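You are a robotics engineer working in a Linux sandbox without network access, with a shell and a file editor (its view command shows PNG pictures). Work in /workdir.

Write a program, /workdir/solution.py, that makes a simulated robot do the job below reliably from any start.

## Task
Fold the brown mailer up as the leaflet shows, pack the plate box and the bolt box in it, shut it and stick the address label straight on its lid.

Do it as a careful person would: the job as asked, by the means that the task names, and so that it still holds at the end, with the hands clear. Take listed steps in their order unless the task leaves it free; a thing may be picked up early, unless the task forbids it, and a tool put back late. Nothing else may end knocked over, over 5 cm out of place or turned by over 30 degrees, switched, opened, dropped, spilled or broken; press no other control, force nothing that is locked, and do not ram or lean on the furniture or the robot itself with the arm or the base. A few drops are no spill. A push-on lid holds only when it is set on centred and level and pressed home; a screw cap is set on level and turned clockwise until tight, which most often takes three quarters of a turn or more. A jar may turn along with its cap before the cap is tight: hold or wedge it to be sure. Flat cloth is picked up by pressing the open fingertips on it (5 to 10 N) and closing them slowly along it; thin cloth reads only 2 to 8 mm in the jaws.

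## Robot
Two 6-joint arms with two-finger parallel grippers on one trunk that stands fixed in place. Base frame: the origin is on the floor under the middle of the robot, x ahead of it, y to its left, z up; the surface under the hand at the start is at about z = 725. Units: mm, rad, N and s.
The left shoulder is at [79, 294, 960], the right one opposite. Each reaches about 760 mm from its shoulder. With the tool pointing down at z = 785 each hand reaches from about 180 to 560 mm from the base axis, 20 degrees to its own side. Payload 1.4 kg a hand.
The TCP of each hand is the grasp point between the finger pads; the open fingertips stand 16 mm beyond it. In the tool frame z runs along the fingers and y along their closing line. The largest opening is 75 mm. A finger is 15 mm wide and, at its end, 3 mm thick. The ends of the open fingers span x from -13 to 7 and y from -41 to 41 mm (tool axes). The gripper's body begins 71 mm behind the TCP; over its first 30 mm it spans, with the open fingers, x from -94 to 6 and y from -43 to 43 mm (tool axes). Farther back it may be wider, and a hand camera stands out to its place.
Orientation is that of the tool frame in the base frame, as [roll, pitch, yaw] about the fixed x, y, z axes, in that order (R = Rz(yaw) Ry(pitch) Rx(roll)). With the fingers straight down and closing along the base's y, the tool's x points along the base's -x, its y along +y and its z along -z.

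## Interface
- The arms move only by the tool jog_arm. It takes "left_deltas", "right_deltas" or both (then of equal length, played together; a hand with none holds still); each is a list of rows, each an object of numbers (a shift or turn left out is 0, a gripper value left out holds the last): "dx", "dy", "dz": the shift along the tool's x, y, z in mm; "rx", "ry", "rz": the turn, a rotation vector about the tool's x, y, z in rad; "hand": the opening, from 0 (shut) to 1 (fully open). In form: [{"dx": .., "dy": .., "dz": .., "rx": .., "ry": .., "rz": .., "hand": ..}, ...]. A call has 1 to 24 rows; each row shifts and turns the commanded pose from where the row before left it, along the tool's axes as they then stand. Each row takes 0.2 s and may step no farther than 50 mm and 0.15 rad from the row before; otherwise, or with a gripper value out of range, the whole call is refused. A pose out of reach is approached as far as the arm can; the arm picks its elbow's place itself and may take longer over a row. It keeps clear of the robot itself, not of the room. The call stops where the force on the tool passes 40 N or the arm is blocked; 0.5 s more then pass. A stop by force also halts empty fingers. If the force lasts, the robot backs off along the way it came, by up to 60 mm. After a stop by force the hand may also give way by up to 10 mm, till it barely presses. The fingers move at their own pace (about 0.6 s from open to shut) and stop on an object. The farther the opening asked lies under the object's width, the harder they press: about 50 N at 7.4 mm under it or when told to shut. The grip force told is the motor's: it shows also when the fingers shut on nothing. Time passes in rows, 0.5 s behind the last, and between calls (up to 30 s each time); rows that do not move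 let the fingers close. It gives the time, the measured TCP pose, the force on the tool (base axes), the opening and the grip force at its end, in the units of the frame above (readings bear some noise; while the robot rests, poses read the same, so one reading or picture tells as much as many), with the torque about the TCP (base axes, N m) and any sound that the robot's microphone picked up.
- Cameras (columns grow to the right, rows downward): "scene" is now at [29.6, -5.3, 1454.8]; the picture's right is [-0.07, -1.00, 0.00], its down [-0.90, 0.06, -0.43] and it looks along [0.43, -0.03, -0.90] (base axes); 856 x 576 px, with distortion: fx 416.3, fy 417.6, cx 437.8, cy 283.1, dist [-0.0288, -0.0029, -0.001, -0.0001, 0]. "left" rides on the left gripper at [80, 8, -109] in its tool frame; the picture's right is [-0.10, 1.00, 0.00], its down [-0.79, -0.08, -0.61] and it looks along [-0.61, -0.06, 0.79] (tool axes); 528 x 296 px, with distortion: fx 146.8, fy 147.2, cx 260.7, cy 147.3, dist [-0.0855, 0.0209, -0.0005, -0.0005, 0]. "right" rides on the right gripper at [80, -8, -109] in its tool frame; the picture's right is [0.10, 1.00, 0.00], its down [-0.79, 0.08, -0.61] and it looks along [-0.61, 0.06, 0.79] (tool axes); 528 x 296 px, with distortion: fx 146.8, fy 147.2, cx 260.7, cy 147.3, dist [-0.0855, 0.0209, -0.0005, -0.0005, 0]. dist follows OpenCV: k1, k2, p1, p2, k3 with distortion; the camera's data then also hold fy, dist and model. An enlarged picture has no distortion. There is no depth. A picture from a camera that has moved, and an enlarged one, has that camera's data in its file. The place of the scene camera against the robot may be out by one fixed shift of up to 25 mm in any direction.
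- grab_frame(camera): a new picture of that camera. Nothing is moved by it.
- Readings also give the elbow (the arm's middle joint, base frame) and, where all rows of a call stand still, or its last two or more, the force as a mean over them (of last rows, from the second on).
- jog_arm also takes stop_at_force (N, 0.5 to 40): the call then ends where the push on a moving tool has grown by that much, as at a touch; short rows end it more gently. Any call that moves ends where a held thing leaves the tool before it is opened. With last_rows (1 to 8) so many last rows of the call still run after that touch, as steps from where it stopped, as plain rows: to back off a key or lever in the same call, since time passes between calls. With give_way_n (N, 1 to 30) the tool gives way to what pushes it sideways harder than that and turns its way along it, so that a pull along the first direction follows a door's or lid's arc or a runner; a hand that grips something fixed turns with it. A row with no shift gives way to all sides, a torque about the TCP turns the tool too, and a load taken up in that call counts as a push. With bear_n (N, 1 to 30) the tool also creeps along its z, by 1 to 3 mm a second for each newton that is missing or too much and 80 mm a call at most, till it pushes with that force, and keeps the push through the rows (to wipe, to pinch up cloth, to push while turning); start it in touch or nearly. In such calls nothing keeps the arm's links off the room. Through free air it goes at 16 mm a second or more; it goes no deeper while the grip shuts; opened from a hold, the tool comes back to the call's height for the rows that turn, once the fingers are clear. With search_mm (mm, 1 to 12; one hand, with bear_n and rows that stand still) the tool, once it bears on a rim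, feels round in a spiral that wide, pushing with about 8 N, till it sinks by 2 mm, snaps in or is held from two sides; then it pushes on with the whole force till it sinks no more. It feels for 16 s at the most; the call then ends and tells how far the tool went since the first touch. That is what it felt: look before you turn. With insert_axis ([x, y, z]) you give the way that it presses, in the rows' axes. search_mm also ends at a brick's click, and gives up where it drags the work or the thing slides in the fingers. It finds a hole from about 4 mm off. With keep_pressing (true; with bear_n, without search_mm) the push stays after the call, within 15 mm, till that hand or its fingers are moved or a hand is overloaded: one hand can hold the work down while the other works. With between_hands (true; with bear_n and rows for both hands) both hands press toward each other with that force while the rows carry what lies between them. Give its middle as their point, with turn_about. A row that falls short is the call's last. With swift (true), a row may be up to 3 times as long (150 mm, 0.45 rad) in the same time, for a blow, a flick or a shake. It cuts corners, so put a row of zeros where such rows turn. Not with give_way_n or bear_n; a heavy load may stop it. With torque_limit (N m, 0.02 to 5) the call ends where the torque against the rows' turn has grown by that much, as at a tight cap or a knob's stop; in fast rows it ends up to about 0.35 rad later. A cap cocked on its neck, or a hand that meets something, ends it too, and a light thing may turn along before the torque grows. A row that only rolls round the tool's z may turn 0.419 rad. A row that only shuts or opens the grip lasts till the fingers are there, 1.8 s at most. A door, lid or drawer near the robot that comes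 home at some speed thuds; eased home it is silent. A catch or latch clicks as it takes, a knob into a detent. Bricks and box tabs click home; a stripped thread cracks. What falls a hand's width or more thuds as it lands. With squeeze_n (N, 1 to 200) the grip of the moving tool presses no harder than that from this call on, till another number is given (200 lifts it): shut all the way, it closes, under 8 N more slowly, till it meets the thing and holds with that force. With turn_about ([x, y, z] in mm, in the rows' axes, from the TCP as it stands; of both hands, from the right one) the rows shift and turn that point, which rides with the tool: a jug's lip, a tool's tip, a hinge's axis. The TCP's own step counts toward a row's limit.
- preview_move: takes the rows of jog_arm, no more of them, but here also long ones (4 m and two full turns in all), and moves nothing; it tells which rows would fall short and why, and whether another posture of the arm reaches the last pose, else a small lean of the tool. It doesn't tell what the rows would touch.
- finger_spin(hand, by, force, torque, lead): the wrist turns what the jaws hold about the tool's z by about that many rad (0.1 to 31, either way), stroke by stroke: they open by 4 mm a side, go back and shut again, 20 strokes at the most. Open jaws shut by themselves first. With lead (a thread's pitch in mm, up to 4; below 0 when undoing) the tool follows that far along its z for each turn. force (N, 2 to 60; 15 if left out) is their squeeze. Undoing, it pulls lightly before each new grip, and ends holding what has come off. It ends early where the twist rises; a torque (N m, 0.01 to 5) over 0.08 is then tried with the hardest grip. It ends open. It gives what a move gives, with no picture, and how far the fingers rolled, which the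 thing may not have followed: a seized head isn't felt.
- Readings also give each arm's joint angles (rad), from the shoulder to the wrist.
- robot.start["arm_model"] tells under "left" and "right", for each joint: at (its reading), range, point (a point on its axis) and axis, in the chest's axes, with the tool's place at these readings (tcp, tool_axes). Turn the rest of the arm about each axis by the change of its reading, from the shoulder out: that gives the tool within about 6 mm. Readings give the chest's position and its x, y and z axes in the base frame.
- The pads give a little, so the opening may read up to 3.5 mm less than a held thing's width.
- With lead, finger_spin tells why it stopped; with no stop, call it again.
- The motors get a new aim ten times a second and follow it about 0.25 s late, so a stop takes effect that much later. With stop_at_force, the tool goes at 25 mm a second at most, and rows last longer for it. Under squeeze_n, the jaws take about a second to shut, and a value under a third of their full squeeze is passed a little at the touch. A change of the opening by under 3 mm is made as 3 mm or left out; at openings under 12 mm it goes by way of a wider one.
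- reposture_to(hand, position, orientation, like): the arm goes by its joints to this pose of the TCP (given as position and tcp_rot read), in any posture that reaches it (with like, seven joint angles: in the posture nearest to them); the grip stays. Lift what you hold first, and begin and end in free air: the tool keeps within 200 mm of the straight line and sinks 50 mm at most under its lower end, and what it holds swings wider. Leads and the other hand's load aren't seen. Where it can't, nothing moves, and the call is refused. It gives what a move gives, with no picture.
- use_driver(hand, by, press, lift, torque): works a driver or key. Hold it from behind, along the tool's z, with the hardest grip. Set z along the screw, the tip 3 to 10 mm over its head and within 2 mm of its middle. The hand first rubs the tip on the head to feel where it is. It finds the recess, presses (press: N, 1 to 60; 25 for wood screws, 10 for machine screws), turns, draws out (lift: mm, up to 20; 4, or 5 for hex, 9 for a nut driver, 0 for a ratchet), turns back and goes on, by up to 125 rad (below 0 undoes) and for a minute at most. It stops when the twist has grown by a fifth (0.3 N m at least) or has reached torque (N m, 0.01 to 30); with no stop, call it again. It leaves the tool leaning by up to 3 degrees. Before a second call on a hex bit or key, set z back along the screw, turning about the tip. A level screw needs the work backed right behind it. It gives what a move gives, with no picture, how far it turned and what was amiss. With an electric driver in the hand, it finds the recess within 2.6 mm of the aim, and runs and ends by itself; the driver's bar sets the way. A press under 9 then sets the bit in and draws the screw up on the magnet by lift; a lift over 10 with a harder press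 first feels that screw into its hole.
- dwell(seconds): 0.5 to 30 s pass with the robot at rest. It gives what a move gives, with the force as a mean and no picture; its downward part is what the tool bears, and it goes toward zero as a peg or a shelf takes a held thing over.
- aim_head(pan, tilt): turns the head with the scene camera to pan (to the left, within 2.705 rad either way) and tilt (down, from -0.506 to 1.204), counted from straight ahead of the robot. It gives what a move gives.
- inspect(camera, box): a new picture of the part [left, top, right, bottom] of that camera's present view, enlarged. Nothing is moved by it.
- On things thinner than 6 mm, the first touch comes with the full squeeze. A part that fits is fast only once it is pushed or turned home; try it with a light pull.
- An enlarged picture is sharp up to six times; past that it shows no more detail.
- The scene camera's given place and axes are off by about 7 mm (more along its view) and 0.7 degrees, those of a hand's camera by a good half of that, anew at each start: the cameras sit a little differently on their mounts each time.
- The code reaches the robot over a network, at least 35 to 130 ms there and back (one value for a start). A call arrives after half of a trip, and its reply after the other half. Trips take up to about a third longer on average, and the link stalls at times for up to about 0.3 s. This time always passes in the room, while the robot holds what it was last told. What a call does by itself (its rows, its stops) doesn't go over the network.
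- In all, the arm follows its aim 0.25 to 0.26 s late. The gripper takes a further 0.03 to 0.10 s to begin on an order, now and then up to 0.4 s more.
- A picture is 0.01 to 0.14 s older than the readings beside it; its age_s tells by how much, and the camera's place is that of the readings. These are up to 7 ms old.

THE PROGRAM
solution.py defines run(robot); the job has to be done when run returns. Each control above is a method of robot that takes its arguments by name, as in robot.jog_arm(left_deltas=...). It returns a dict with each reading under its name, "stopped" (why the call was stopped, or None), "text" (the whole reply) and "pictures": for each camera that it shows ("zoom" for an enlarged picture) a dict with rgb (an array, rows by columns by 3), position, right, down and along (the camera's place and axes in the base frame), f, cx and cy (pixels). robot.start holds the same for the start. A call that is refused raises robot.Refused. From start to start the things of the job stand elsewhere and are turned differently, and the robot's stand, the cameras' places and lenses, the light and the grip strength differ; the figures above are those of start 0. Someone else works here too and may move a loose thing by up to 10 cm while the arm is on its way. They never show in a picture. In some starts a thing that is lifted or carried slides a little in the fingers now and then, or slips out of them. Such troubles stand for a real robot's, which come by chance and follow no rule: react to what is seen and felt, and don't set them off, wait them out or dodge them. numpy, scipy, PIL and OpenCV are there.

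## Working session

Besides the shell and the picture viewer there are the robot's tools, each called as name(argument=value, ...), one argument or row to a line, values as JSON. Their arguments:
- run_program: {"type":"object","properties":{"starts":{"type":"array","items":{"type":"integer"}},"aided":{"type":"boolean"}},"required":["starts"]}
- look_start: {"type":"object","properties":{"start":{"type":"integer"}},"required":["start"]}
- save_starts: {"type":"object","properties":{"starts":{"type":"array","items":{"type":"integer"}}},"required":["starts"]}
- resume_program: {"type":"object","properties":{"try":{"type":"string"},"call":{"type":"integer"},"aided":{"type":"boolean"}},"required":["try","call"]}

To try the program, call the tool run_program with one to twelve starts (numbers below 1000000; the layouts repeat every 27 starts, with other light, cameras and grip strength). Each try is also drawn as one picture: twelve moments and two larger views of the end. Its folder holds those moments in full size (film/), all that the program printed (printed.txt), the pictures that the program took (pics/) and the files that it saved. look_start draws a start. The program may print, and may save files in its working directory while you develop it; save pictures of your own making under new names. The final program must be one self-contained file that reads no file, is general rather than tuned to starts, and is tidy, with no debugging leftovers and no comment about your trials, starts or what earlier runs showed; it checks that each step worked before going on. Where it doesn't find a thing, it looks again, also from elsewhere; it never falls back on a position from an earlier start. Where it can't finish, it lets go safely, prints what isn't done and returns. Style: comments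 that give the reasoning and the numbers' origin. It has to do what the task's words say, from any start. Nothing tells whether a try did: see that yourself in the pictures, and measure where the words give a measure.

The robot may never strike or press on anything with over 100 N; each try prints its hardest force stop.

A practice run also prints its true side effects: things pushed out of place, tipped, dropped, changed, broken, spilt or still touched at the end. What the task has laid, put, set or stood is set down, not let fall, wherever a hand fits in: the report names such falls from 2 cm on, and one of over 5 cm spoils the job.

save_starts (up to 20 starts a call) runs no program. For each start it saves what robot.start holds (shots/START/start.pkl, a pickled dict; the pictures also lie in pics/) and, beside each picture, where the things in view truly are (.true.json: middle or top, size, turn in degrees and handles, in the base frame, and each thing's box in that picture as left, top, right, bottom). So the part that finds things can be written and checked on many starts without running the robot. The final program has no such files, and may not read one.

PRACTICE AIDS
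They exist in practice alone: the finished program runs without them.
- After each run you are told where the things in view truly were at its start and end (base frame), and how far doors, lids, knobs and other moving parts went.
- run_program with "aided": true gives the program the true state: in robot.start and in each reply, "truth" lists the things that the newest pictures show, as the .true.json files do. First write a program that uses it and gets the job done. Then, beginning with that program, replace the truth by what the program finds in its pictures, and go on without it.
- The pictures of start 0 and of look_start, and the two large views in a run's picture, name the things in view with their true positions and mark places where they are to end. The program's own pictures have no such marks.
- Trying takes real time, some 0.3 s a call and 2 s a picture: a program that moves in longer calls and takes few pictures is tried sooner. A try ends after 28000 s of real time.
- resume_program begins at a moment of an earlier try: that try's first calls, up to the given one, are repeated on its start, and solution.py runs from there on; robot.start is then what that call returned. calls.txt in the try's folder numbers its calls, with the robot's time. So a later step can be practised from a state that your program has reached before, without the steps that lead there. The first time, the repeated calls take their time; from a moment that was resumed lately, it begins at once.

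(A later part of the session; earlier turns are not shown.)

```bash
cd /workdir && ls && wc -l src/*.py devlayer.py dry.py && cat src/a_base.py src/b_mailer.py
```

```text
L
__pycache__
build.sh
core.py
dev.py
devlayer.py
dry.py
exp.py
last.sh
maps.py
old
pics
runs
shots
solution.py
src
start0
t1.py
t10.py
t2.py
t3.py
t4.py
t5.py
t6.py
t7.py
t8.py
t9.py
tmp
vis.py
   259 src/a_base.py
   102 src/b_mailer.py
   137 src/c_rig.py
   299 src/d_see.py
   112 src/e_things.py
    49 src/f_label.py
   235 src/m_job.py
   277 src/n_fold.py
    99 src/o_pack.py
   106 src/p_shut.py
    90 src/q_label.py
   170 devlayer.py
    40 dry.py
  1975 total
import itertools
import re

import cv2
import numpy as np
from scipy.spatial import cKDTree
from scipy.spatial.transform import Rotation

UP = np.array([0.0, 0.0, 1.0])
HANDS = ("left", "right")
OTHER = {"left": "right", "right": "left"}
# The sign of the mailer's x on each hand's side (x runs to the robot's right, y to the lid).
SIDE = {"left": -1, "right": 1}


class GiveUp(Exception):
    """The job cannot go on; the text says what is not done."""


class Blocked(Exception):
    """A move ended before its last row."""


# ---------------------------------------------------------------- geometry

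def vec(*v):
    return np.array(v, float)


def unit(v):
    return v / np.maximum(np.linalg.norm(v, axis=-1, keepdims=True), 1e-12)


def turn(rotvec):
    return cv2.Rodrigues(np.asarray(rotvec, float))[0]


def rotvec(R):
    return Rotation.from_matrix(R).as_rotvec()


def sin(deg):
    return np.sin(np.radians(deg))


def cos(deg):
    return np.cos(np.radians(deg))


def wrap(deg):
    return (deg + 180) % 360 - 180


def yawed(deg):
    return turn(UP * np.radians(deg))


def axes(z, x):
    """The tool attitude with its fingers along z and its camera side as near to x as can be."""
    z = unit(np.asarray(z, float))
    x = unit(x - z * (x @ z))
    return np.column_stack([x, np.cross(z, x), z])


def pointing(azimuth, tilt, camera):
    """Fingers `tilt` degrees off straight down towards `azimuth`, the camera on the side `camera`."""
    return axes(vec(cos(azimuth) * sin(tilt), sin(azimuth) * sin(tilt), -cos(tilt)),
                vec(cos(camera), sin(camera), 0))


class Frame:
    """A place on the table: an origin and a turn about the vertical."""

    def __init__(self, origin, yaw):
        self.origin, self.yaw, self.R = np.asarray(origin, float), float(yaw), yawed(yaw)

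    def __call__(self, *p):
        return self.origin + np.asarray(p[0] if len(p) == 1 else p, float) @ self.R.T

    def local(self, p):
        return (np.asarray(p, float) - self.origin) @ self.R

    def towards(self, goal, count=7):
        return [Frame(self.origin + (goal.origin - self.origin) * t, self.yaw + wrap(goal.yaw - self.yaw) * t)
                for t in np.linspace(0, 1, count)]


# ---------------------------------------------------------------- the arms

# The middle of the shut fingertips in the tool frame (task sheet: 16 mm beyond the TCP).
TIP = vec(1, 0, 16)
OPEN = 75.0
# The edge of the gripper's body behind the fingers' straight side (task sheet).
PALM = vec(6, 0, -71)


def fingertip(R, towards, opening=OPEN):
    """The tool point at the tip of that finger which lies towards the given direction. The tip is
    12 mm wide, so a leaning finger stands on its lower corner."""
    return TIP + vec(-6 * np.clip(R[2, 0] / 0.15, -1, 1), np.sign(R[:, 1] @ towards) * (opening / 2 + 1), 0)


def leading(R, push):
    """The point of the shut fingertips (12 by 5 mm) that comes first in the direction `push`."""
    return TIP + np.clip(unit(push) @ R / 0.3, -1, 1) * (6, 2.5, 0)


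def _attitudes(step=13):
    tilts = np.arange(0, 80, step)
    ways = [(a, t) for t in tilts for a in np.linspace(0, 360, int(360 * sin(t) / step) + 1, endpoint=False)]
    return np.array([pointing(a, t, a) @ yawed(roll) for a, t in ways for roll in range(0, 360, 20)])


# All attitudes with the fingers pointing below the level, and what it costs to swing from one to another.
ATTITUDES = _attitudes()
SWING = np.degrees(np.arccos(np.clip((np.inner(*[ATTITUDES.reshape(-1, 9).astype(np.float32)] * 2) - 1) / 2, -1, 1)))
SWING_COST = np.where(SWING < 25, 0.02 * SWING ** 2, np.inf)


class Aim:
    """A waypoint: tool point `at` on `point` with attitude R, exerting `force` there."""

    def __init__(self, point, R, opening=None, force=None, at=TIP):
        self.point, self.R, self.opening, self.at = np.asarray(point, float), R, opening, at
        self.force = None if force is None else np.asarray(force, float)

    @property
    def tcp(self):
        return self.point - self.R @ self.at

    def moved(self, shift, opening=None, force=None):
        return Aim(self.point + shift, self.R, self.opening if opening is None else opening, force, self.at)

    def placed(self, frame):
        """The same waypoint, given in `frame`, in base coordinates."""
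        force = None if self.force is None else frame.R @ self.force
        return Aim(frame(self.point), frame.R @ self.R, self.opening, force, self.at)


class Arm:
    """Kinematics of one arm, with its link lengths taken from robot.start["arm_model"]."""

    JOINTS = [0, 1, 3, 4, 5, 6]       # the third of the seven readings is no joint and stays 0
    # N m per rad: the torque read over how far each joint stays behind its command.
    # The links bend by another 6 % of that, which only the hand's camera shows.
    STIFFNESS = vec(80, 80, 80, 10, 10, 10) / 1.06

    # What the calibration may find, as standard deviations: offsets of the six joints (degrees), a shift
    # of the whole arm (mm), and the hand camera's shift (mm) and turn (degrees) on its mount.
    SLACK = vec(1, 1, 1, 4, 4, 4, 10, 10, 10, 3, 3, 3, 0.4, 0.4, 0.4)

    def __init__(self, model, chest):
        self.errors = np.zeros(len(self.SLACK))
        self.load = np.zeros((0, 4))       # balls that fill what the hand carries
        pick = lambda key: np.array(model[key], float)[self.JOINTS]
        self.rest, self.range = pick("at"), pick("range")
        self.points, self.axes = pick("point") + chest, unit(pick("axis"))
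        self.tcp = np.array(model["tcp"]) + chest
        u, _, v = np.linalg.svd(np.array(model["tool_axes"]).T)
        self.R = u @ v
        # With all joints at zero the arm stands upright, which lays its lengths bare.
        p, R, pts, axs = self.chain(np.zeros(6))
        self.sign = -np.sign(axs[0, 2])
        self.foot, self.shoulder = pts[0], pts[1]
        self.upper = np.linalg.norm(pts[2] - pts[1])
        fore = pts[3] - pts[2]
        self.fore, self.crank = np.linalg.norm(fore), np.arctan2(fore[0], fore[2])
        wrist = vec(pts[5, 0], pts[4, 1], pts[4, 2])
        self.neck, self.wrist = np.linalg.norm(wrist - pts[3]), R.T @ (wrist - p)

    def chain(self, q):
        R, t, pts, axs = np.eye(3), np.zeros(3), [], []
        for point, axis, angle in zip(self.points, self.axes, q - self.rest):
            pts.append(R @ point + t)
            axs.append(R @ axis)
            Q = turn(axis * angle)
            t, R = R @ (point - Q @ point) + t, R @ Q
        return R @ self.tcp + t, R @ self.R, np.array(pts), np.array(axs)

    def solve(self, p, R, true=True):
        """Joint readings for true (or read) TCP poses of any leading shape, their least distance from a
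        limit (negative if out of reach), and the places of shoulder, elbow, wrist pitch joint and wrist."""
        dot = lambda a, b: (a * b).sum(-1)
        offsets, shift = np.radians(self.errors[:6]) * true, self.errors[6:9] * true
        wrist = p - shift + R @ self.wrist
        azimuth = np.arctan2(wrist[..., 1] - self.foot[1], wrist[..., 0] - self.foot[0])
        out = np.stack([np.cos(azimuth), np.sin(azimuth), 0 * azimuth], -1)
        across = np.cross(UP, out)
        z, x = R[..., 2], R[..., 0]
        pitch = np.arctan2(dot(z, out), z[..., 2]) % (2 * np.pi)
        neck = np.sin(pitch)[..., None] * out + np.cos(pitch)[..., None] * UP
        joint = wrist - self.neck * neck
        shoulder = vec(*self.foot[:2], self.shoulder[2]) + (self.shoulder[0] - self.foot[0]) * out
        r, h = dot(joint - shoulder, out), (joint - shoulder)[..., 2]
        bend = (r * r + h * h - self.upper ** 2 - self.fore ** 2) / (2 * self.upper * self.fore)
        gamma = np.arccos(np.clip(bend, -1, 1))
        q2 = np.arctan2(r, h) - np.arctan2(self.fore * np.sin(gamma), self.upper + self.fore * np.cos(gamma))
        q3 = gamma - self.crank
        x0 = np.cos(pitch)[..., None] * out - np.sin(pitch)[..., None] * UP
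        q = np.stack([-self.sign * azimuth, q2, q3, pitch - q2 - q3,
                      np.arccos(np.clip(-self.sign * dot(z, across), -1, 1)),
                      -self.sign * np.arctan2(dot(np.cross(x0, x), z), dot(x0, x))], -1) - offsets
        margin = np.minimum(q - self.range[:, 0], self.range[:, 1] - q).min(-1)
        # A nearly stretched elbow counts as a limit too: there the arm cannot push along itself.
        margin = np.minimum(margin, 3 * (0.94 - bend))
        elbow = shoulder + self.upper * (np.sin(q2)[..., None] * out + np.cos(q2)[..., None] * UP)
        return q, margin, np.stack([shoulder, elbow, joint, wrist], -2) + shift

    def place(self, q, errors=None):
        """The true pose at these joint readings."""
        errors = self.errors if errors is None else errors
        p, R = self.chain(q + np.radians(errors[:6]))[:2]
        return p + errors[6:9], R

    def true(self, p, R, errors=None):
        """The true pose for a pose as it is read."""
        q = self.solve(p, R, False)[0]
        (p0, R0), (p1, R1) = self.chain(q)[:2], self.place(q, errors)
        return p + p1 - p0, R1 @ R0.T @ R

    def command(self, aim):
        """The pose to command so that the soft joints, once bent, give the aim's pose and force."""
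        q = self.solve(aim.tcp, aim.R)[0]
        p0, R0 = self.place(q)
        if aim.force is not None:
            pts, axs = self.chain(q + np.radians(self.errors[:6]))[2:]
            q = q + np.cross(axs, aim.point - self.errors[6:9] - pts) @ aim.force / 1000 / self.STIFFNESS
        p1, R1 = self.chain(q)[:2]
        return aim.tcp + p1 - p0, R1 @ R0.T @ aim.R


def hand_balls(opening):
    """Balls (x, y, z, radius; tool frame) that fill fingers, slide, motor and camera."""
    finger = [(1, 1, 13, 3), (-4, 3, 0, 6), (-2, 4, -15, 7), (-20, 4, -12, 6), (-2, 7, -32, 9),
              (-22, 7, -32, 9), (-42, 6, -32, 8)]
    balls = [(x, s * (opening / 2 + y), z, r) for x, y, z, r in finger for s in (-1, 1)]
    balls += [(x, s * (opening / 2 + 10), -58, 13) for x in (-6, -32, -58, -85) for s in (-1, 1)]
    balls += [(x, y, -86, 20) for x in (-12, -44, -76) for y in (-26, 0, 26)]
    balls += [(-44, 0, -120, 34), (-44, 0, -166, 40), (10, 0, -127, 9), (35, 0, -127, 9),
              (60, 0, -127, 9), (86, 0, -126, 22)]
    return np.array(balls, float)


def arm_balls(arm, p, R, opening):
    """Centres (leading shape of p, ball, 3) and radii of the balls that fill a whole arm."""
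    hand = np.vstack([hand_balls(opening), arm.load])
    joints = arm.solve(p, R)[2]
    t = np.linspace(0.2, 1, 5)[:, None]
    links = [joints[..., i, None, :] * (1 - t) + joints[..., i + 1, None, :] * t for i in (0, 1)]
    shoulder, elbow, joint, wrist = np.moveaxis(joints, -2, 0)
    motor = wrist + 65 * unit(np.cross(wrist - joint, np.cross(elbow - shoulder, joint - elbow)))
    centres = p[..., None, :] + hand[:, :3] @ np.swapaxes(R, -1, -2)
    return np.concatenate([centres, motor[..., None, :]] + links, -2), np.r_[hand[:, 3], 35, np.full(10, 42.0)]


def gap(a, b):
    """The least distance between two sets of balls."""
    distance = np.linalg.norm(a[0][..., :, None, :] - b[0][..., None, :, :], axis=-1)
    return (distance - a[1][:, None] - b[1]).min((-1, -2))


# ---------------------------------------------------------------- the mailer

CARD = 3.0


def _blank():
    """The die-cut blank, measured off a rectified picture (mm; x along the box, y to the lid).
    name: (parent, a point of its crease, the way it lies from there, outline)."""
    both = lambda half: half + [(-x, y) for x, y in half[::-1]]
    notch = [(11, -124), (8, -117), (3, -113.5)]
    panels = {
        "base": (None, None, None, both([(108, -62), (108, 62)])),
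        "front": ("base", (0, -62), (0, -1), both([(105.5, -62), (105.5, -124)] + notch)),
        "back": ("base", (0, 62), (0, 1), both([(105, 62), (105, 124.6)])),
        "lid": ("back", (0, 124.6), (0, 1), both([(97, 124.6), (97, 243)])),
        "tuck": ("lid", (0, 243), (0, 1), both([(92.5, 243), (92.5, 282), (90, 291), (83, 298), (73, 301)])),
    }
    ear = [(105, 64), (159, 64), (163, 68), (163, 106), (138, 120), (105, 121.5)]
    wing = [(97, 128), (108, 130), (120, 138), (134, 153), (151, 177), (151, 220), (97, 238)]
    for hand, s in SIDE.items():
        flap = lambda parent, x, outline: (parent, (s * x, 0), (s, 0), [(s * a, b) for a, b in outline])
        panels.update({
            f"{hand} front ear": flap("front", 105, [(x, -y) for x, y in ear]),
            f"{hand} back ear": flap("back", 105, ear),
            f"{hand} wing": flap("lid", 96.5, wing),
            f"{hand} outer": flap("base", 108, [(108, -63), (171, -63), (171, 63), (108, 63)]),
            f"{hand} top": flap(f"{hand} outer", 171, [(171, -59), (177.4, -59), (177.4, 59), (171, 59)]),
            f"{hand} inner": flap(f"{hand} top", 177.4, [(177.4, -59), (240, -56), (240, 56), (177.4, 59)]),
        })
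    return panels


PANELS = _blank()


class Hinge:
    """A crease through `point`; its flap lies along `flat` at 0 degrees and along `raised` at 90."""

    def __init__(self, point, flat, raised=UP):
        self.point, self.flat, self.raised = np.asarray(point, float), np.asarray(flat, float), raised

    def along(self, angle):
        return self.flat * cos(angle) + self.raised * sin(angle)

    def normal(self, angle):
        return self.along(angle + 90)

    def at(self, angle, radius, behind=0.0):
        """A point `radius` out on the flap and `behind` it on the side that pushes it on."""
        return self.point + radius * self.along(angle) - behind * self.normal(angle)

    def astride(self, angle, side, lean):
        """The attitude of fingers that point down both faces of the flap at `angle`. They lean by `lean`
        towards `side`, a way along the crease; the camera is on the other side."""
        return axes(side * sin(lean) - self.along(angle) * cos(lean), -side)


def panel_poses(angles):
    """For each panel the (R, t) that takes points of the flat blank to their folded places."""
    poses = {}
    for name, (parent, point, way, _) in PANELS.items():
        if parent is None:
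            poses[name] = np.eye(3), vec(0, 0, CARD / 2)
            continue
        R, t = poses[parent]
        Q, pivot = turn(vec(way[1], -way[0], 0) * np.radians(angles.get(name, 0.0))), vec(*point, 0)
        poses[name] = R @ Q, t + R @ (pivot - Q @ pivot)
    return poses


def crease(name, angles, x=0.0, y=0.0):
    """The named panel's crease as it now stands (mailer frame), taken at blank position x or y."""
    parent, point, way, _ = PANELS[name]
    R, t = panel_poses(angles)[parent]
    return Hinge(R @ vec(point[0] or x, point[1] or y, 0) + t, R @ vec(*way, 0), R @ UP)


def outside(angles, panel, x, y, behind=0.0):
    """Where the blank's point x, y lies on the panel's outer face (or `behind` it), and the inward normal."""
    R, t = panel_poses(angles)[panel]
    return R @ vec(x, y, -CARD / 2 - behind) + t, R @ UP


def _samples(outline, pitch=8):
    outline = np.array(outline, np.float32)
    low, high = outline.min(0), outline.max(0)
    grid = [(x, y) for x in np.arange(low[0], high[0], pitch) for y in np.arange(low[1], high[1], pitch)]
    points = [p for p in grid if cv2.pointPolygonTest(outline, (float(p[0]), float(p[1])), True) > 3]
    for a, b in zip(outline, np.roll(outline, -1, 0)):
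        points += list(np.linspace(a, b, int(np.linalg.norm(b - a) / pitch) + 1, endpoint=False))
    return np.c_[np.array(points), np.zeros(len(points))]


SAMPLES = {name: _samples(panel[3]) for name, panel in PANELS.items()}


def card_points(angles, names=PANELS):
    """Points all over the folded card (mailer frame)."""
    poses = panel_poses(angles)
    return np.vstack([SAMPLES[name] @ poses[name][0].T + poses[name][1] for name in names])
```

```bash
cd /workdir && cat src/c_rig.py src/m_job.py
```

```text
# ---------------------------------------------------------------- moving the hands

class Rig:
    """Both arms. The robot takes relative rows only, so the commanded poses are kept here."""

    def __init__(self, robot):
        self.robot, self.reading = robot, robot.start
        chest = np.array(robot.start["chest position"], float)
        self.arms = {h: Arm(robot.start["arm_model"][h], chest) for h in HANDS}
        self.commanded = {h: self.read(h) for h in HANDS}
        self.mounts = {h: (robot.start["pictures"][h]["position"] - self.read(h)[0]) @ self.read(h)[1] for h in HANDS}
        self.aims = {h: self.here(h) for h in HANDS}
        self.clicks = 0

    def read(self, hand):
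        return (np.array(self.reading[hand + "_position"], float),
                Rotation.from_euler("xyz", self.reading[hand + "_tcp_rot"]).as_matrix())

    def pose(self, hand):
        return self.arms[hand].true(*self.read(hand))

    def camera_error(self, hand, read, errors=None):
        """The rigid motion (R, t) from where the hand's camera is said to be to where it is."""
        arm = self.arms[hand]
        errors = arm.errors if errors is None else errors
        p, R = arm.true(*read, errors)
        Q = R @ turn(np.radians(errors[12:])) @ read[1].T
        return Q, p + R @ (self.mounts[hand] + errors[9:12]) - Q @ (read[0] + read[1] @ self.mounts[hand])

    def tip(self, hand, at=TIP):
        p, R = self.pose(hand)
        return p + R @ at

    def here(self, hand, at=TIP):
        return Aim(self.tip(hand, at), self.pose(hand)[1], at=at)

    def force(self, hand):
        """The force on the tool."""
        return np.array(self.reading[hand + "_ft_force"], float)

    def opening(self, hand):
        return self.reading[hand + "_gripper_width"]

    def jog(self, **arguments):
        self.reading = self.robot.jog_arm(**arguments)
        self.clicks += self.reading["text"].count("click")

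    def rows(self, goals, step, swing):
        """Cuts the way through `goals` ({hand: (position, attitude, opening)}) into rows.
        Each comes with the commanded poses that it leads to."""
        now, rows = dict(self.commanded), []
        for goal in goals:
            start = dict(now)
            turns = {h: rotvec(start[h][1].T @ goal[h][1]) for h in goal}
            count = int(np.ceil(max(1, *(max(np.linalg.norm(goal[h][0] - start[h][0]) / step,
                                             np.linalg.norm(turns[h]) / swing) - 1e-6 for h in goal))))
            for share in np.arange(1, count + 1) / count:
                row = {}
                for h, (end, _, opening) in goal.items():
                    p, R = start[h][0] + (end - start[h][0]) * share, start[h][1] @ turn(turns[h] * share)
                    delta = np.r_[now[h][1].T @ (p - now[h][0]), rotvec(now[h][1].T @ R)]
                    row[h] = dict(zip(("dx", "dy", "dz", "rx", "ry", "rz"), map(float, delta)))
                    if opening is not None:
                        row[h]["hand"] = float(np.clip(opening / OPEN, 0, 1))
                    now[h] = p, R
                rows.append((row, dict(now)))
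        return rows

    def go(self, paths, step=30.0, swing=0.13, **options):
        """Plays {hand: aim or list of aims} together, `step` mm and `swing` rad a row at the most."""
        paths = {h: path if isinstance(path, list) else [path] for h, path in paths.items()}
        aims = [{h: path[min(i, len(path) - 1)] for h, path in paths.items()} for i in range(max(map(len, paths.values())))]
        rows = self.rows([{h: (*self.arms[h].command(a), a.opening) for h, a in both.items()} for both in aims], step, swing)
        while rows:
            self.jog(**{h + "_deltas": [row[h] for row, _ in rows[:24]] for h in rows[0][0]}, **options)
            stopped = self.reading["stopped"]
            if not stopped and "out of reach" not in self.reading["text"]:
                self.commanded, rows = rows[:24][-1][1], rows[24:]
                continue
            # A stop puts the commands of both hands where the hands are.
            for h in HANDS if stopped else paths:
                self.commanded[h] = self.read(h)
            if not stopped or "held thing left" not in stopped:
                self.aims.update({h: self.here(h) for h in (HANDS if stopped else paths)})
                raise Blocked(stopped or "a pose is out of reach")
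            # Card that springs out from between the fingers is no reason to stop.
            rest = rows[int(re.search(r"row (\d+)", stopped)[1]) - 1:]
            rows = self.rows([{h: (*poses[h], OPEN * row[h]["hand"] if "hand" in row.get(h, ()) else None) for h in HANDS}
                              for row, poses in rest], step, swing)
        self.aims.update(aims[-1])

    def settle(self, hand, aim):
        """Goes to an aim in free air and makes up for sag and friction. Gives a function that does so for
        other aims nearby."""
        shift, spin = np.zeros(3), np.zeros(3)
        mend = lambda a: Aim(a.point + shift, turn(spin) @ a.R, a.opening, a.force, a.at)
        for _ in range(4):
            self.go({hand: mend(aim)}, step=15)
            miss, twist = aim.point - self.tip(hand, aim.at), rotvec(aim.R @ self.pose(hand)[1].T)
            if np.linalg.norm(miss) < 1.2 and np.linalg.norm(twist) < 0.012:
                break
            shift, spin = np.clip(shift + 0.8 * miss, -15, 15), np.clip(spin + 0.8 * twist, -0.08, 0.08)
        return mend

    def wait(self, seconds):
        self.reading = self.robot.dwell(seconds=seconds)

    def touch(self, hand, aim):
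        """Lowers the tool point from where it is onto the surface at `aim`; gives the height read there."""
        self.go({hand: [aim.moved(12 * UP), aim.moved(-2 * UP), aim.moved(-4 * UP, force=-3 * UP)]}, step=7)
        return self.tip(hand, aim.at)[2]

    def press(self, hand, aim, force):
        """Stands the hand on `aim` with a downward force. The arm is stiff that way, so the full force is
        fed forward from the pose read in a light touch, not from the pose aimed at."""
        self.go({hand: [aim.moved(6 * UP), aim, aim.moved(0, force=-9 * UP)]}, step=8)
        self.go({hand: self.here(hand, aim.at).moved(0, aim.opening, -force * UP)}, step=6)

    def balls(self, hand, aim=None, opening=None):
        aim = aim or self.aims[hand]
        return arm_balls(self.arms[hand], aim.tcp, aim.R, self.opening(hand) if opening is None else opening)

    def margin(self, hand, p, R):
        """How far poses are from the arm's limits (rad). The robot refuses poses with any part of the
        hand within 170 mm of the trunk's middle plane; 100 mm from there count as one radian."""
        balls = hand_balls(OPEN)
        ahead = (p[..., None, 0] + R[..., 0, :] @ balls[:, :3].T - balls[:, 3]).min(-1)
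        return np.minimum(self.arms[hand].solve(p, R)[1], (ahead - 160) / 100)

    def glide(self, hand, start, end):
        """Waypoints from one aim to another with all joints turning evenly, which keeps off their limits."""
        arm = self.arms[hand]
        a, b = arm.solve(start.tcp, start.R)[0], arm.solve(end.tcp, end.R)[0]
        poses = [arm.place(q) for q in np.linspace(a, b, int(max(np.abs(b - a).max() / 0.1, np.linalg.norm(end.tcp - start.tcp) / 25)) + 2)[1:-1]]
        return [Aim(p + R @ TIP, R, end.opening) for p, R in poses] + [end]


# ---------------------------------------------------------------- the job

BASE = (-100, 100, -58, 58)


def stack(aims):
    return np.array([a.tcp for a in aims]), np.array([a.R for a in aims])


class Job:
    def __init__(self, robot):
        self.robot, self.rig = robot, Rig(robot)
        self.table = 725.0
        self.mailer, self.angles = None, {}
        self.blocks, self.things = {}, {}
        self.holding = None
        self.scene, self.scene_error = robot.start["pictures"]["scene"], (np.eye(3), np.zeros(3))

    # ------------------------------------------------------------ looking

    def view(self, camera, points=None):
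        """A new picture; with `points` an enlarged one of the part that shows them."""
        rig = self.rig
        error = self.scene_error if camera == "scene" else rig.camera_error(camera, rig.read(camera))
        balls = [rig.balls(h, rig.here(h)) for h in HANDS]
        balls = np.vstack([b[0] for b in balls]), np.concatenate([b[1] for b in balls])
        if points is None:
            picture = self.robot.grab_frame(camera=camera)["pictures"][camera]
            self.scene = picture if camera == "scene" else self.scene
        else:
            whole = View(self.scene, balls, error)
            pixels = whole.project(points)
            low, high = np.maximum(pixels.min(0) - 20, 0), np.minimum(pixels.max(0) + 20, whole.size - 1)
            picture = self.robot.inspect(camera=camera, box=[int(v) for v in (*low, *high)])["pictures"]["zoom"]
        return View(picture, balls, error)

    def find_blank(self):
        view = self.view("scene")
        frame = locate_card(view, {}, self.table)[1]
        card, share, _ = fit_card([view], Card(frame, {}), {"place": (15, 4), "camera": (3, 0.3)}, (8, 6, 4, 3, 3))
        self.mailer = card.frame
        return share

    def look(self, place=(6, 2), cameras=("scene",), **creases):
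        """Measures the mailer anew. The arguments say how far its place and creases may have changed."""
        region = self.mailer(np.vstack([card_points(self.angles), card_points({}, ["base"]) * 1.5]))
        views = [self.view(camera, region if camera == "scene" else None) for camera in cameras]
        slack = {"place": place, "camera": (0.7, 0.1), **{n: creases.get(n.replace(" ", "_"), 1.5) for n in CREASES}}
        card, share, covariance = fit_card(views, Card(self.mailer, self.angles), slack, (40, 30, 20, 12, 8, 5, 4, 4))
        self.note(f"look share {share:.2f} moved {self.mailer.local(card.frame.origin)[:2]} {card.frame.yaw - self.mailer.yaw:.1f}",
                  *[f"{n}={a:.0f}~{s:.1f}" for (n, a), s in zip(card.angles.items(), np.sqrt(np.diag(covariance))[3:]) if abs(a) > 3])
        self.mailer, self.angles = card.frame, card.angles
        self.shown(views, card)
        return share

    def shown(self, views, card):
        pass

    def viewpoints(self, hand, count):
        """Poses over the blank whose pictures show much of its outline, with the wrist as varied as can be."""
        random, tree, outline = np.random.default_rng(1), self.obstacles(), self.mailer(card_points({}))
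        options = []
        while len(options) < 150:
            R = pointing(random.uniform(-180, 180), random.uniform(0, 55), random.uniform(-180, 180))
            aim = Aim(self.mailer(random.uniform(-200, 200), random.uniform(-130, 250), random.uniform(60, 140)), R, 0)
            # The hand's camera sits 80 mm out and 109 mm back, and looks 38 degrees across the fingers.
            sight = unit(outline - aim.tcp - R @ vec(80, 0, -109)) @ R
            shown = (np.abs(sight @ vec(0.79, 0, 0.61)) < 0.85 * (sight @ vec(-0.61, 0, 0.79))) & (sight[:, 0] > -0.85)
            if shown.mean() > 0.55 and self.reach(hand, [aim]) > 0.2 and self.clearance(hand, [aim], tree)[0] > 50:
                options.append(aim)
        joints = self.rig.arms[hand].solve(*stack(options))[0]
        chosen = [int(np.argmax([a.point[2] - 200 * a.R[2, 2] for a in options]))]
        while len(chosen) < count:
            chosen.append(np.linalg.norm(joints[:, None] - joints[chosen], axis=2).min(1).argmax())
        return [options[chosen[0]]] + [options[i] for i in sorted(chosen[1:], key=lambda i: joints[i, 5])]

    def calibrate(self):
        calibration = Calibration(self.rig, self.mailer)
        for hand in HANDS:
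            for aim in self.viewpoints(hand, 8):
                self.travel(hand, aim)
                self.rig.wait(0.5)
                view = self.view(hand)
                _, share, covariance = fit_card([view], Card(self.mailer, {}), {"camera": (15, 5)}, (25, 25, 16, 12, 8, 5, 4, 3, 3))
                if share > 0.65:
                    misses = calibration.add_view(hand, view, covariance[-6:, -6:])
                    self.mailer = calibration.frame()
            # Pictures leave some doubt how far the camera is behind the fingertips; a touch settles it.
            options = [Aim(p, pointing(0, 0, 180), 0) for p in self.mailer(card_points({}, ("base", "front", "back", "lid")))
                       if abs(self.mailer.local(p)[0]) < 80 and -100 < self.mailer.local(p)[1] < 220]
            spot = max(options, key=lambda a: self.reach(hand, [a])).moved(CARD / 2 * UP)
            self.travel(hand, spot.moved(25 * UP))
            self.rig.touch(hand, spot)
            misses = calibration.add_touch(hand)
            self.mailer = calibration.frame()
            self.let_go(hand)
            self.travel(hand, self.home(hand))
        view = self.view("scene", self.mailer(card_points({})))
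        share = fit_card([view], Card(self.mailer, {}), {"camera": (15, 1)}, (40, 30, 16, 12, 8, 5, 4, 3, 3))[1]
        self.scene_error = view.error()
        self.note(f"calibrated {calibration.found * 10} misses {misses * 10} scene {share:.2f} {view.eye - view.told[0]}")

    # ------------------------------------------------------------ getting about

    def obstacles(self, card=True):
        clouds = list(self.things.values()) + ([self.mailer(card_points(self.angles))] if card else [])
        return cKDTree(np.vstack(clouds))

    def clearance(self, hand, aims, tree, table=True):
        """For each aim the arm's least distance from things, table, robot and other arm."""
        opening = self.rig.opening(hand) if aims[-1].opening is None else aims[-1].opening
        centres, radii = balls = arm_balls(self.rig.arms[hand], *stack(aims), opening)
        free = np.minimum(tree.query(centres)[0] - 3, centres[..., 2] - self.table + 20 * (not table)) - radii
        return np.minimum(free.min(-1), gap(balls, self.rig.balls(OTHER[hand])) - 15)

    def reach(self, hand, aims):
        return self.rig.margin(hand, *stack(aims)).min()

    def room(self, hand, aims, names):
        """How much room (mm) aims in the mailer's frame leave to things and to the named panels.
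        The distance from the arm's limits counts too, with 100 mm for a radian."""
        arm, aims = self.rig.arms[hand], [a.placed(self.mailer) for a in aims]
        tree = cKDTree(np.vstack([self.mailer(card_points(self.angles, names)), *self.things.values()]))
        commands = map(np.array, zip(*[arm.command(a) for a in aims]))
        balls = [arm_balls(arm, a.tcp, a.R, a.opening) for a in aims]
        free = min((tree.query(centres)[0] - radii).min() for centres, radii in balls)
        return min(free, 100 * self.reach(hand, aims), 100 * self.rig.margin(hand, *commands).min())

    def home(self, hand, aside=400):
        return Aim(vec(300, -SIDE[hand] * aside, self.table + 230), pointing(0, 10, 180), self.rig.aims[hand].opening)

    def travel(self, hand, goal):
        """Takes a hand that is clear of everything to `goal`. Where something is in the way, three
        waypoints (near the start, halfway, near the goal) are shifted at random till it is passed."""
        rig, tree, random = self.rig, self.obstacles(), np.random.default_rng(0)
        start = Aim(rig.aims[hand].point, rig.aims[hand].R, goal.opening, at=rig.aims[hand].at)
        need = min(20, self.clearance(hand, [start, goal], tree).min() - 1)
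        margin = min(0.06, self.reach(hand, [start, goal]) - 0.01)
        direct = rig.glide(hand, start, goal)
        anchors = start, direct[(len(direct) - 1) // 2], goal

        def rate(shifts):
            stops = [start] + [a.moved(shift) for a, shift in zip(anchors, shifts) if shift.any()] + [goal]
            path = [a for one, two in zip(stops, stops[1:]) for a in rig.glide(hand, one, two)]
            lack = np.maximum(need - self.clearance(hand, path, tree), 0) + 300 * np.maximum(margin - rig.margin(hand, *stack(path)), 0)
            return lack.sum() + 3 * lack.max() + 0.01 * np.abs(shifts).sum(), lack.max(), shifts, path
        best = rate(np.zeros((3, 3)))
        for attempt in range(400):
            if best[1] < 0.5 + attempt / 100:
                break
            change = random.normal((0, 0, 0.5), 1, (3, 3)) * random.choice((10, 30, 60)) * (random.random((3, 1)) < 0.6)
            best = min(best, rate(best[2] * (random.random() > 0.1) + change), key=lambda option: option[0])
        self.note(f"travel {hand} attempt {attempt} lack {best[1]:.0f} need {need:.0f}")
        rig.go({hand: best[3]}, step=45, swing=0.145)

    def note(self, *text):
        pass

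    # ------------------------------------------------------------ holding the card down

    def holder(self, hand, panel, cost, work=(), shapes=(), frames=()):
        """The best way for `hand` to stand with both fingertips on the rectangle `panel` (mailer frame). It
        keeps clear of the other hand's aims `work` and of the card as it is and in all `shapes`, and stays
        within reach if the mailer goes to `frames`. `cost` rates a spot in mm."""
        rig, (x0, x1, y0, y1, z) = self.rig, (*panel, CARD)[:5]
        options = []
        for stance, tilt, azimuth in itertools.product((62,), (0, 12, 24, 36), range(0, 360, 30)):
            for camera in (azimuth, azimuth + 180) if tilt else (azimuth,):
                R = pointing(azimuth, tilt, camera)
                dx, dy = np.abs(R[:2, 1]) * stance / 2 + 8
                if x1 - x0 > 2 * dx and y1 - y0 > 2 * dy:
                    options += [Aim((x, y, z), R, stance) for x in np.arange(x0 + dx, x1 - dx, 15)
                                for y in np.linspace(y0 + dy, y1 - dy, 5)]
        price = np.array([0.1 * cost(*a.point[:2]) + 0.35 * np.degrees(np.arccos(-a.R[2, 2])) for a in options])
        tcp, R = stack(options)
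        margin = np.min([rig.margin(hand, f(tcp), f.R @ R) for f in (self.mailer, *frames)], 0)
        other, work = rig.arms[OTHER[hand]], [a.placed(self.mailer) for a in work] + [rig.aims[OTHER[hand]]]
        poses = [pose for a in work for pose in ((a.tcp, a.R), other.true(*other.command(a)))]
        balls = arm_balls(other, *map(np.array, zip(*poses)), max(a.opening or 0 for a in work))
        worker = cKDTree(balls[0].reshape(-1, 3)), np.tile(balls[1], len(poses))
        cards = np.vstack([card_points(shape) for shape in (self.angles, *shapes)])
        tree = cKDTree(np.vstack([self.mailer(cards[cards[:, 2] > z + 7]), *self.things.values()]))
        best = -1e9, None
        for i in sorted(np.flatnonzero(margin > 0.15), key=lambda i: price[i]):
            if 20 - price[i] < best[0]:
                break
            aim = options[i].placed(self.mailer)
            centres, radii = rig.balls(hand, aim, aim.opening)
            pressed = rig.arms[hand].command(aim.moved(0, force=-26 * UP))
            if rig.margin(hand, *pressed) < 0.08:
                continue
            distance, nearest = worker[0].query([centres, arm_balls(rig.arms[hand], *pressed, aim.opening)[0]], 12)
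            apart = ((distance - worker[1][nearest]).min((0, 2)) - radii).min() - 3
            free = (tree.query([centres, centres + 25 * UP])[0] - radii).min() - 5
            score = sum(min(room, 20) / 2 + 5 * min(room - 7, 0) for room in (apart, free)) - price[i]
            if score > best[0]:
                best = score, options[i], free, apart
        self.note(f"holder {hand} free {best[2]:.0f} apart {best[3]:.0f} w {best[1].opening} at {best[1].point} z {best[1].R[:, 2] * 10} x {best[1].R[:, 0] * 10}")
        return best[1]

    def hold(self, hand, stand, force=26):
        aim = stand.placed(self.mailer)
        self.travel(hand, aim.moved(25 * UP))
        self.rig.press(hand, aim, force)
        self.holding = hand

    def let_go(self, hand, rise=30):
        aim, self.holding = self.rig.aims[hand], None
        self.rig.go({hand: [aim.moved(0), aim.moved(rise * UP)]}, step=15)

    def slide(self, hand, goal, panel=BASE, force=13):
        """Drags the mailer to the frame `goal` by two fingertips."""
        frames = self.mailer.towards(goal)
        stand = self.holder(hand, panel, lambda x, y: np.hypot(x, y - 30), frames=frames)
        self.hold(hand, stand, force)
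        # The card's friction on the table, about 0.35, bends the wrist back unless it is fed forward.
        aims = [stand.placed(frame) for frame in frames]
        self.rig.go({hand: [b.moved(0, force=force * (0.45 * unit(b.point - a.point + 1e-3 * UP) - UP))
                            for a, b in zip(aims, aims[1:])]}, step=10, swing=0.06)
        self.rig.go({hand: aims[-1].moved(0, force=-force * UP)})
        self.mailer = goal
        self.let_go(hand)

    # ------------------------------------------------------------ folding

    def play(self, hand, aims, **options):
        """Plays aims given in the mailer's frame. A hand that holds the card down leans against their push."""
        paths = {hand: [a.placed(self.mailer) for a in aims]}
        if self.holding == OTHER[hand]:
            stand = self.rig.aims[self.holding]
            paths[self.holding] = [stand.moved(0, force=stand.force * UP - (0 if a.force is None else 0.7 * a.force * (1 - UP)))
                                   for a in paths[hand]]
        self.rig.go(paths, **options)
```

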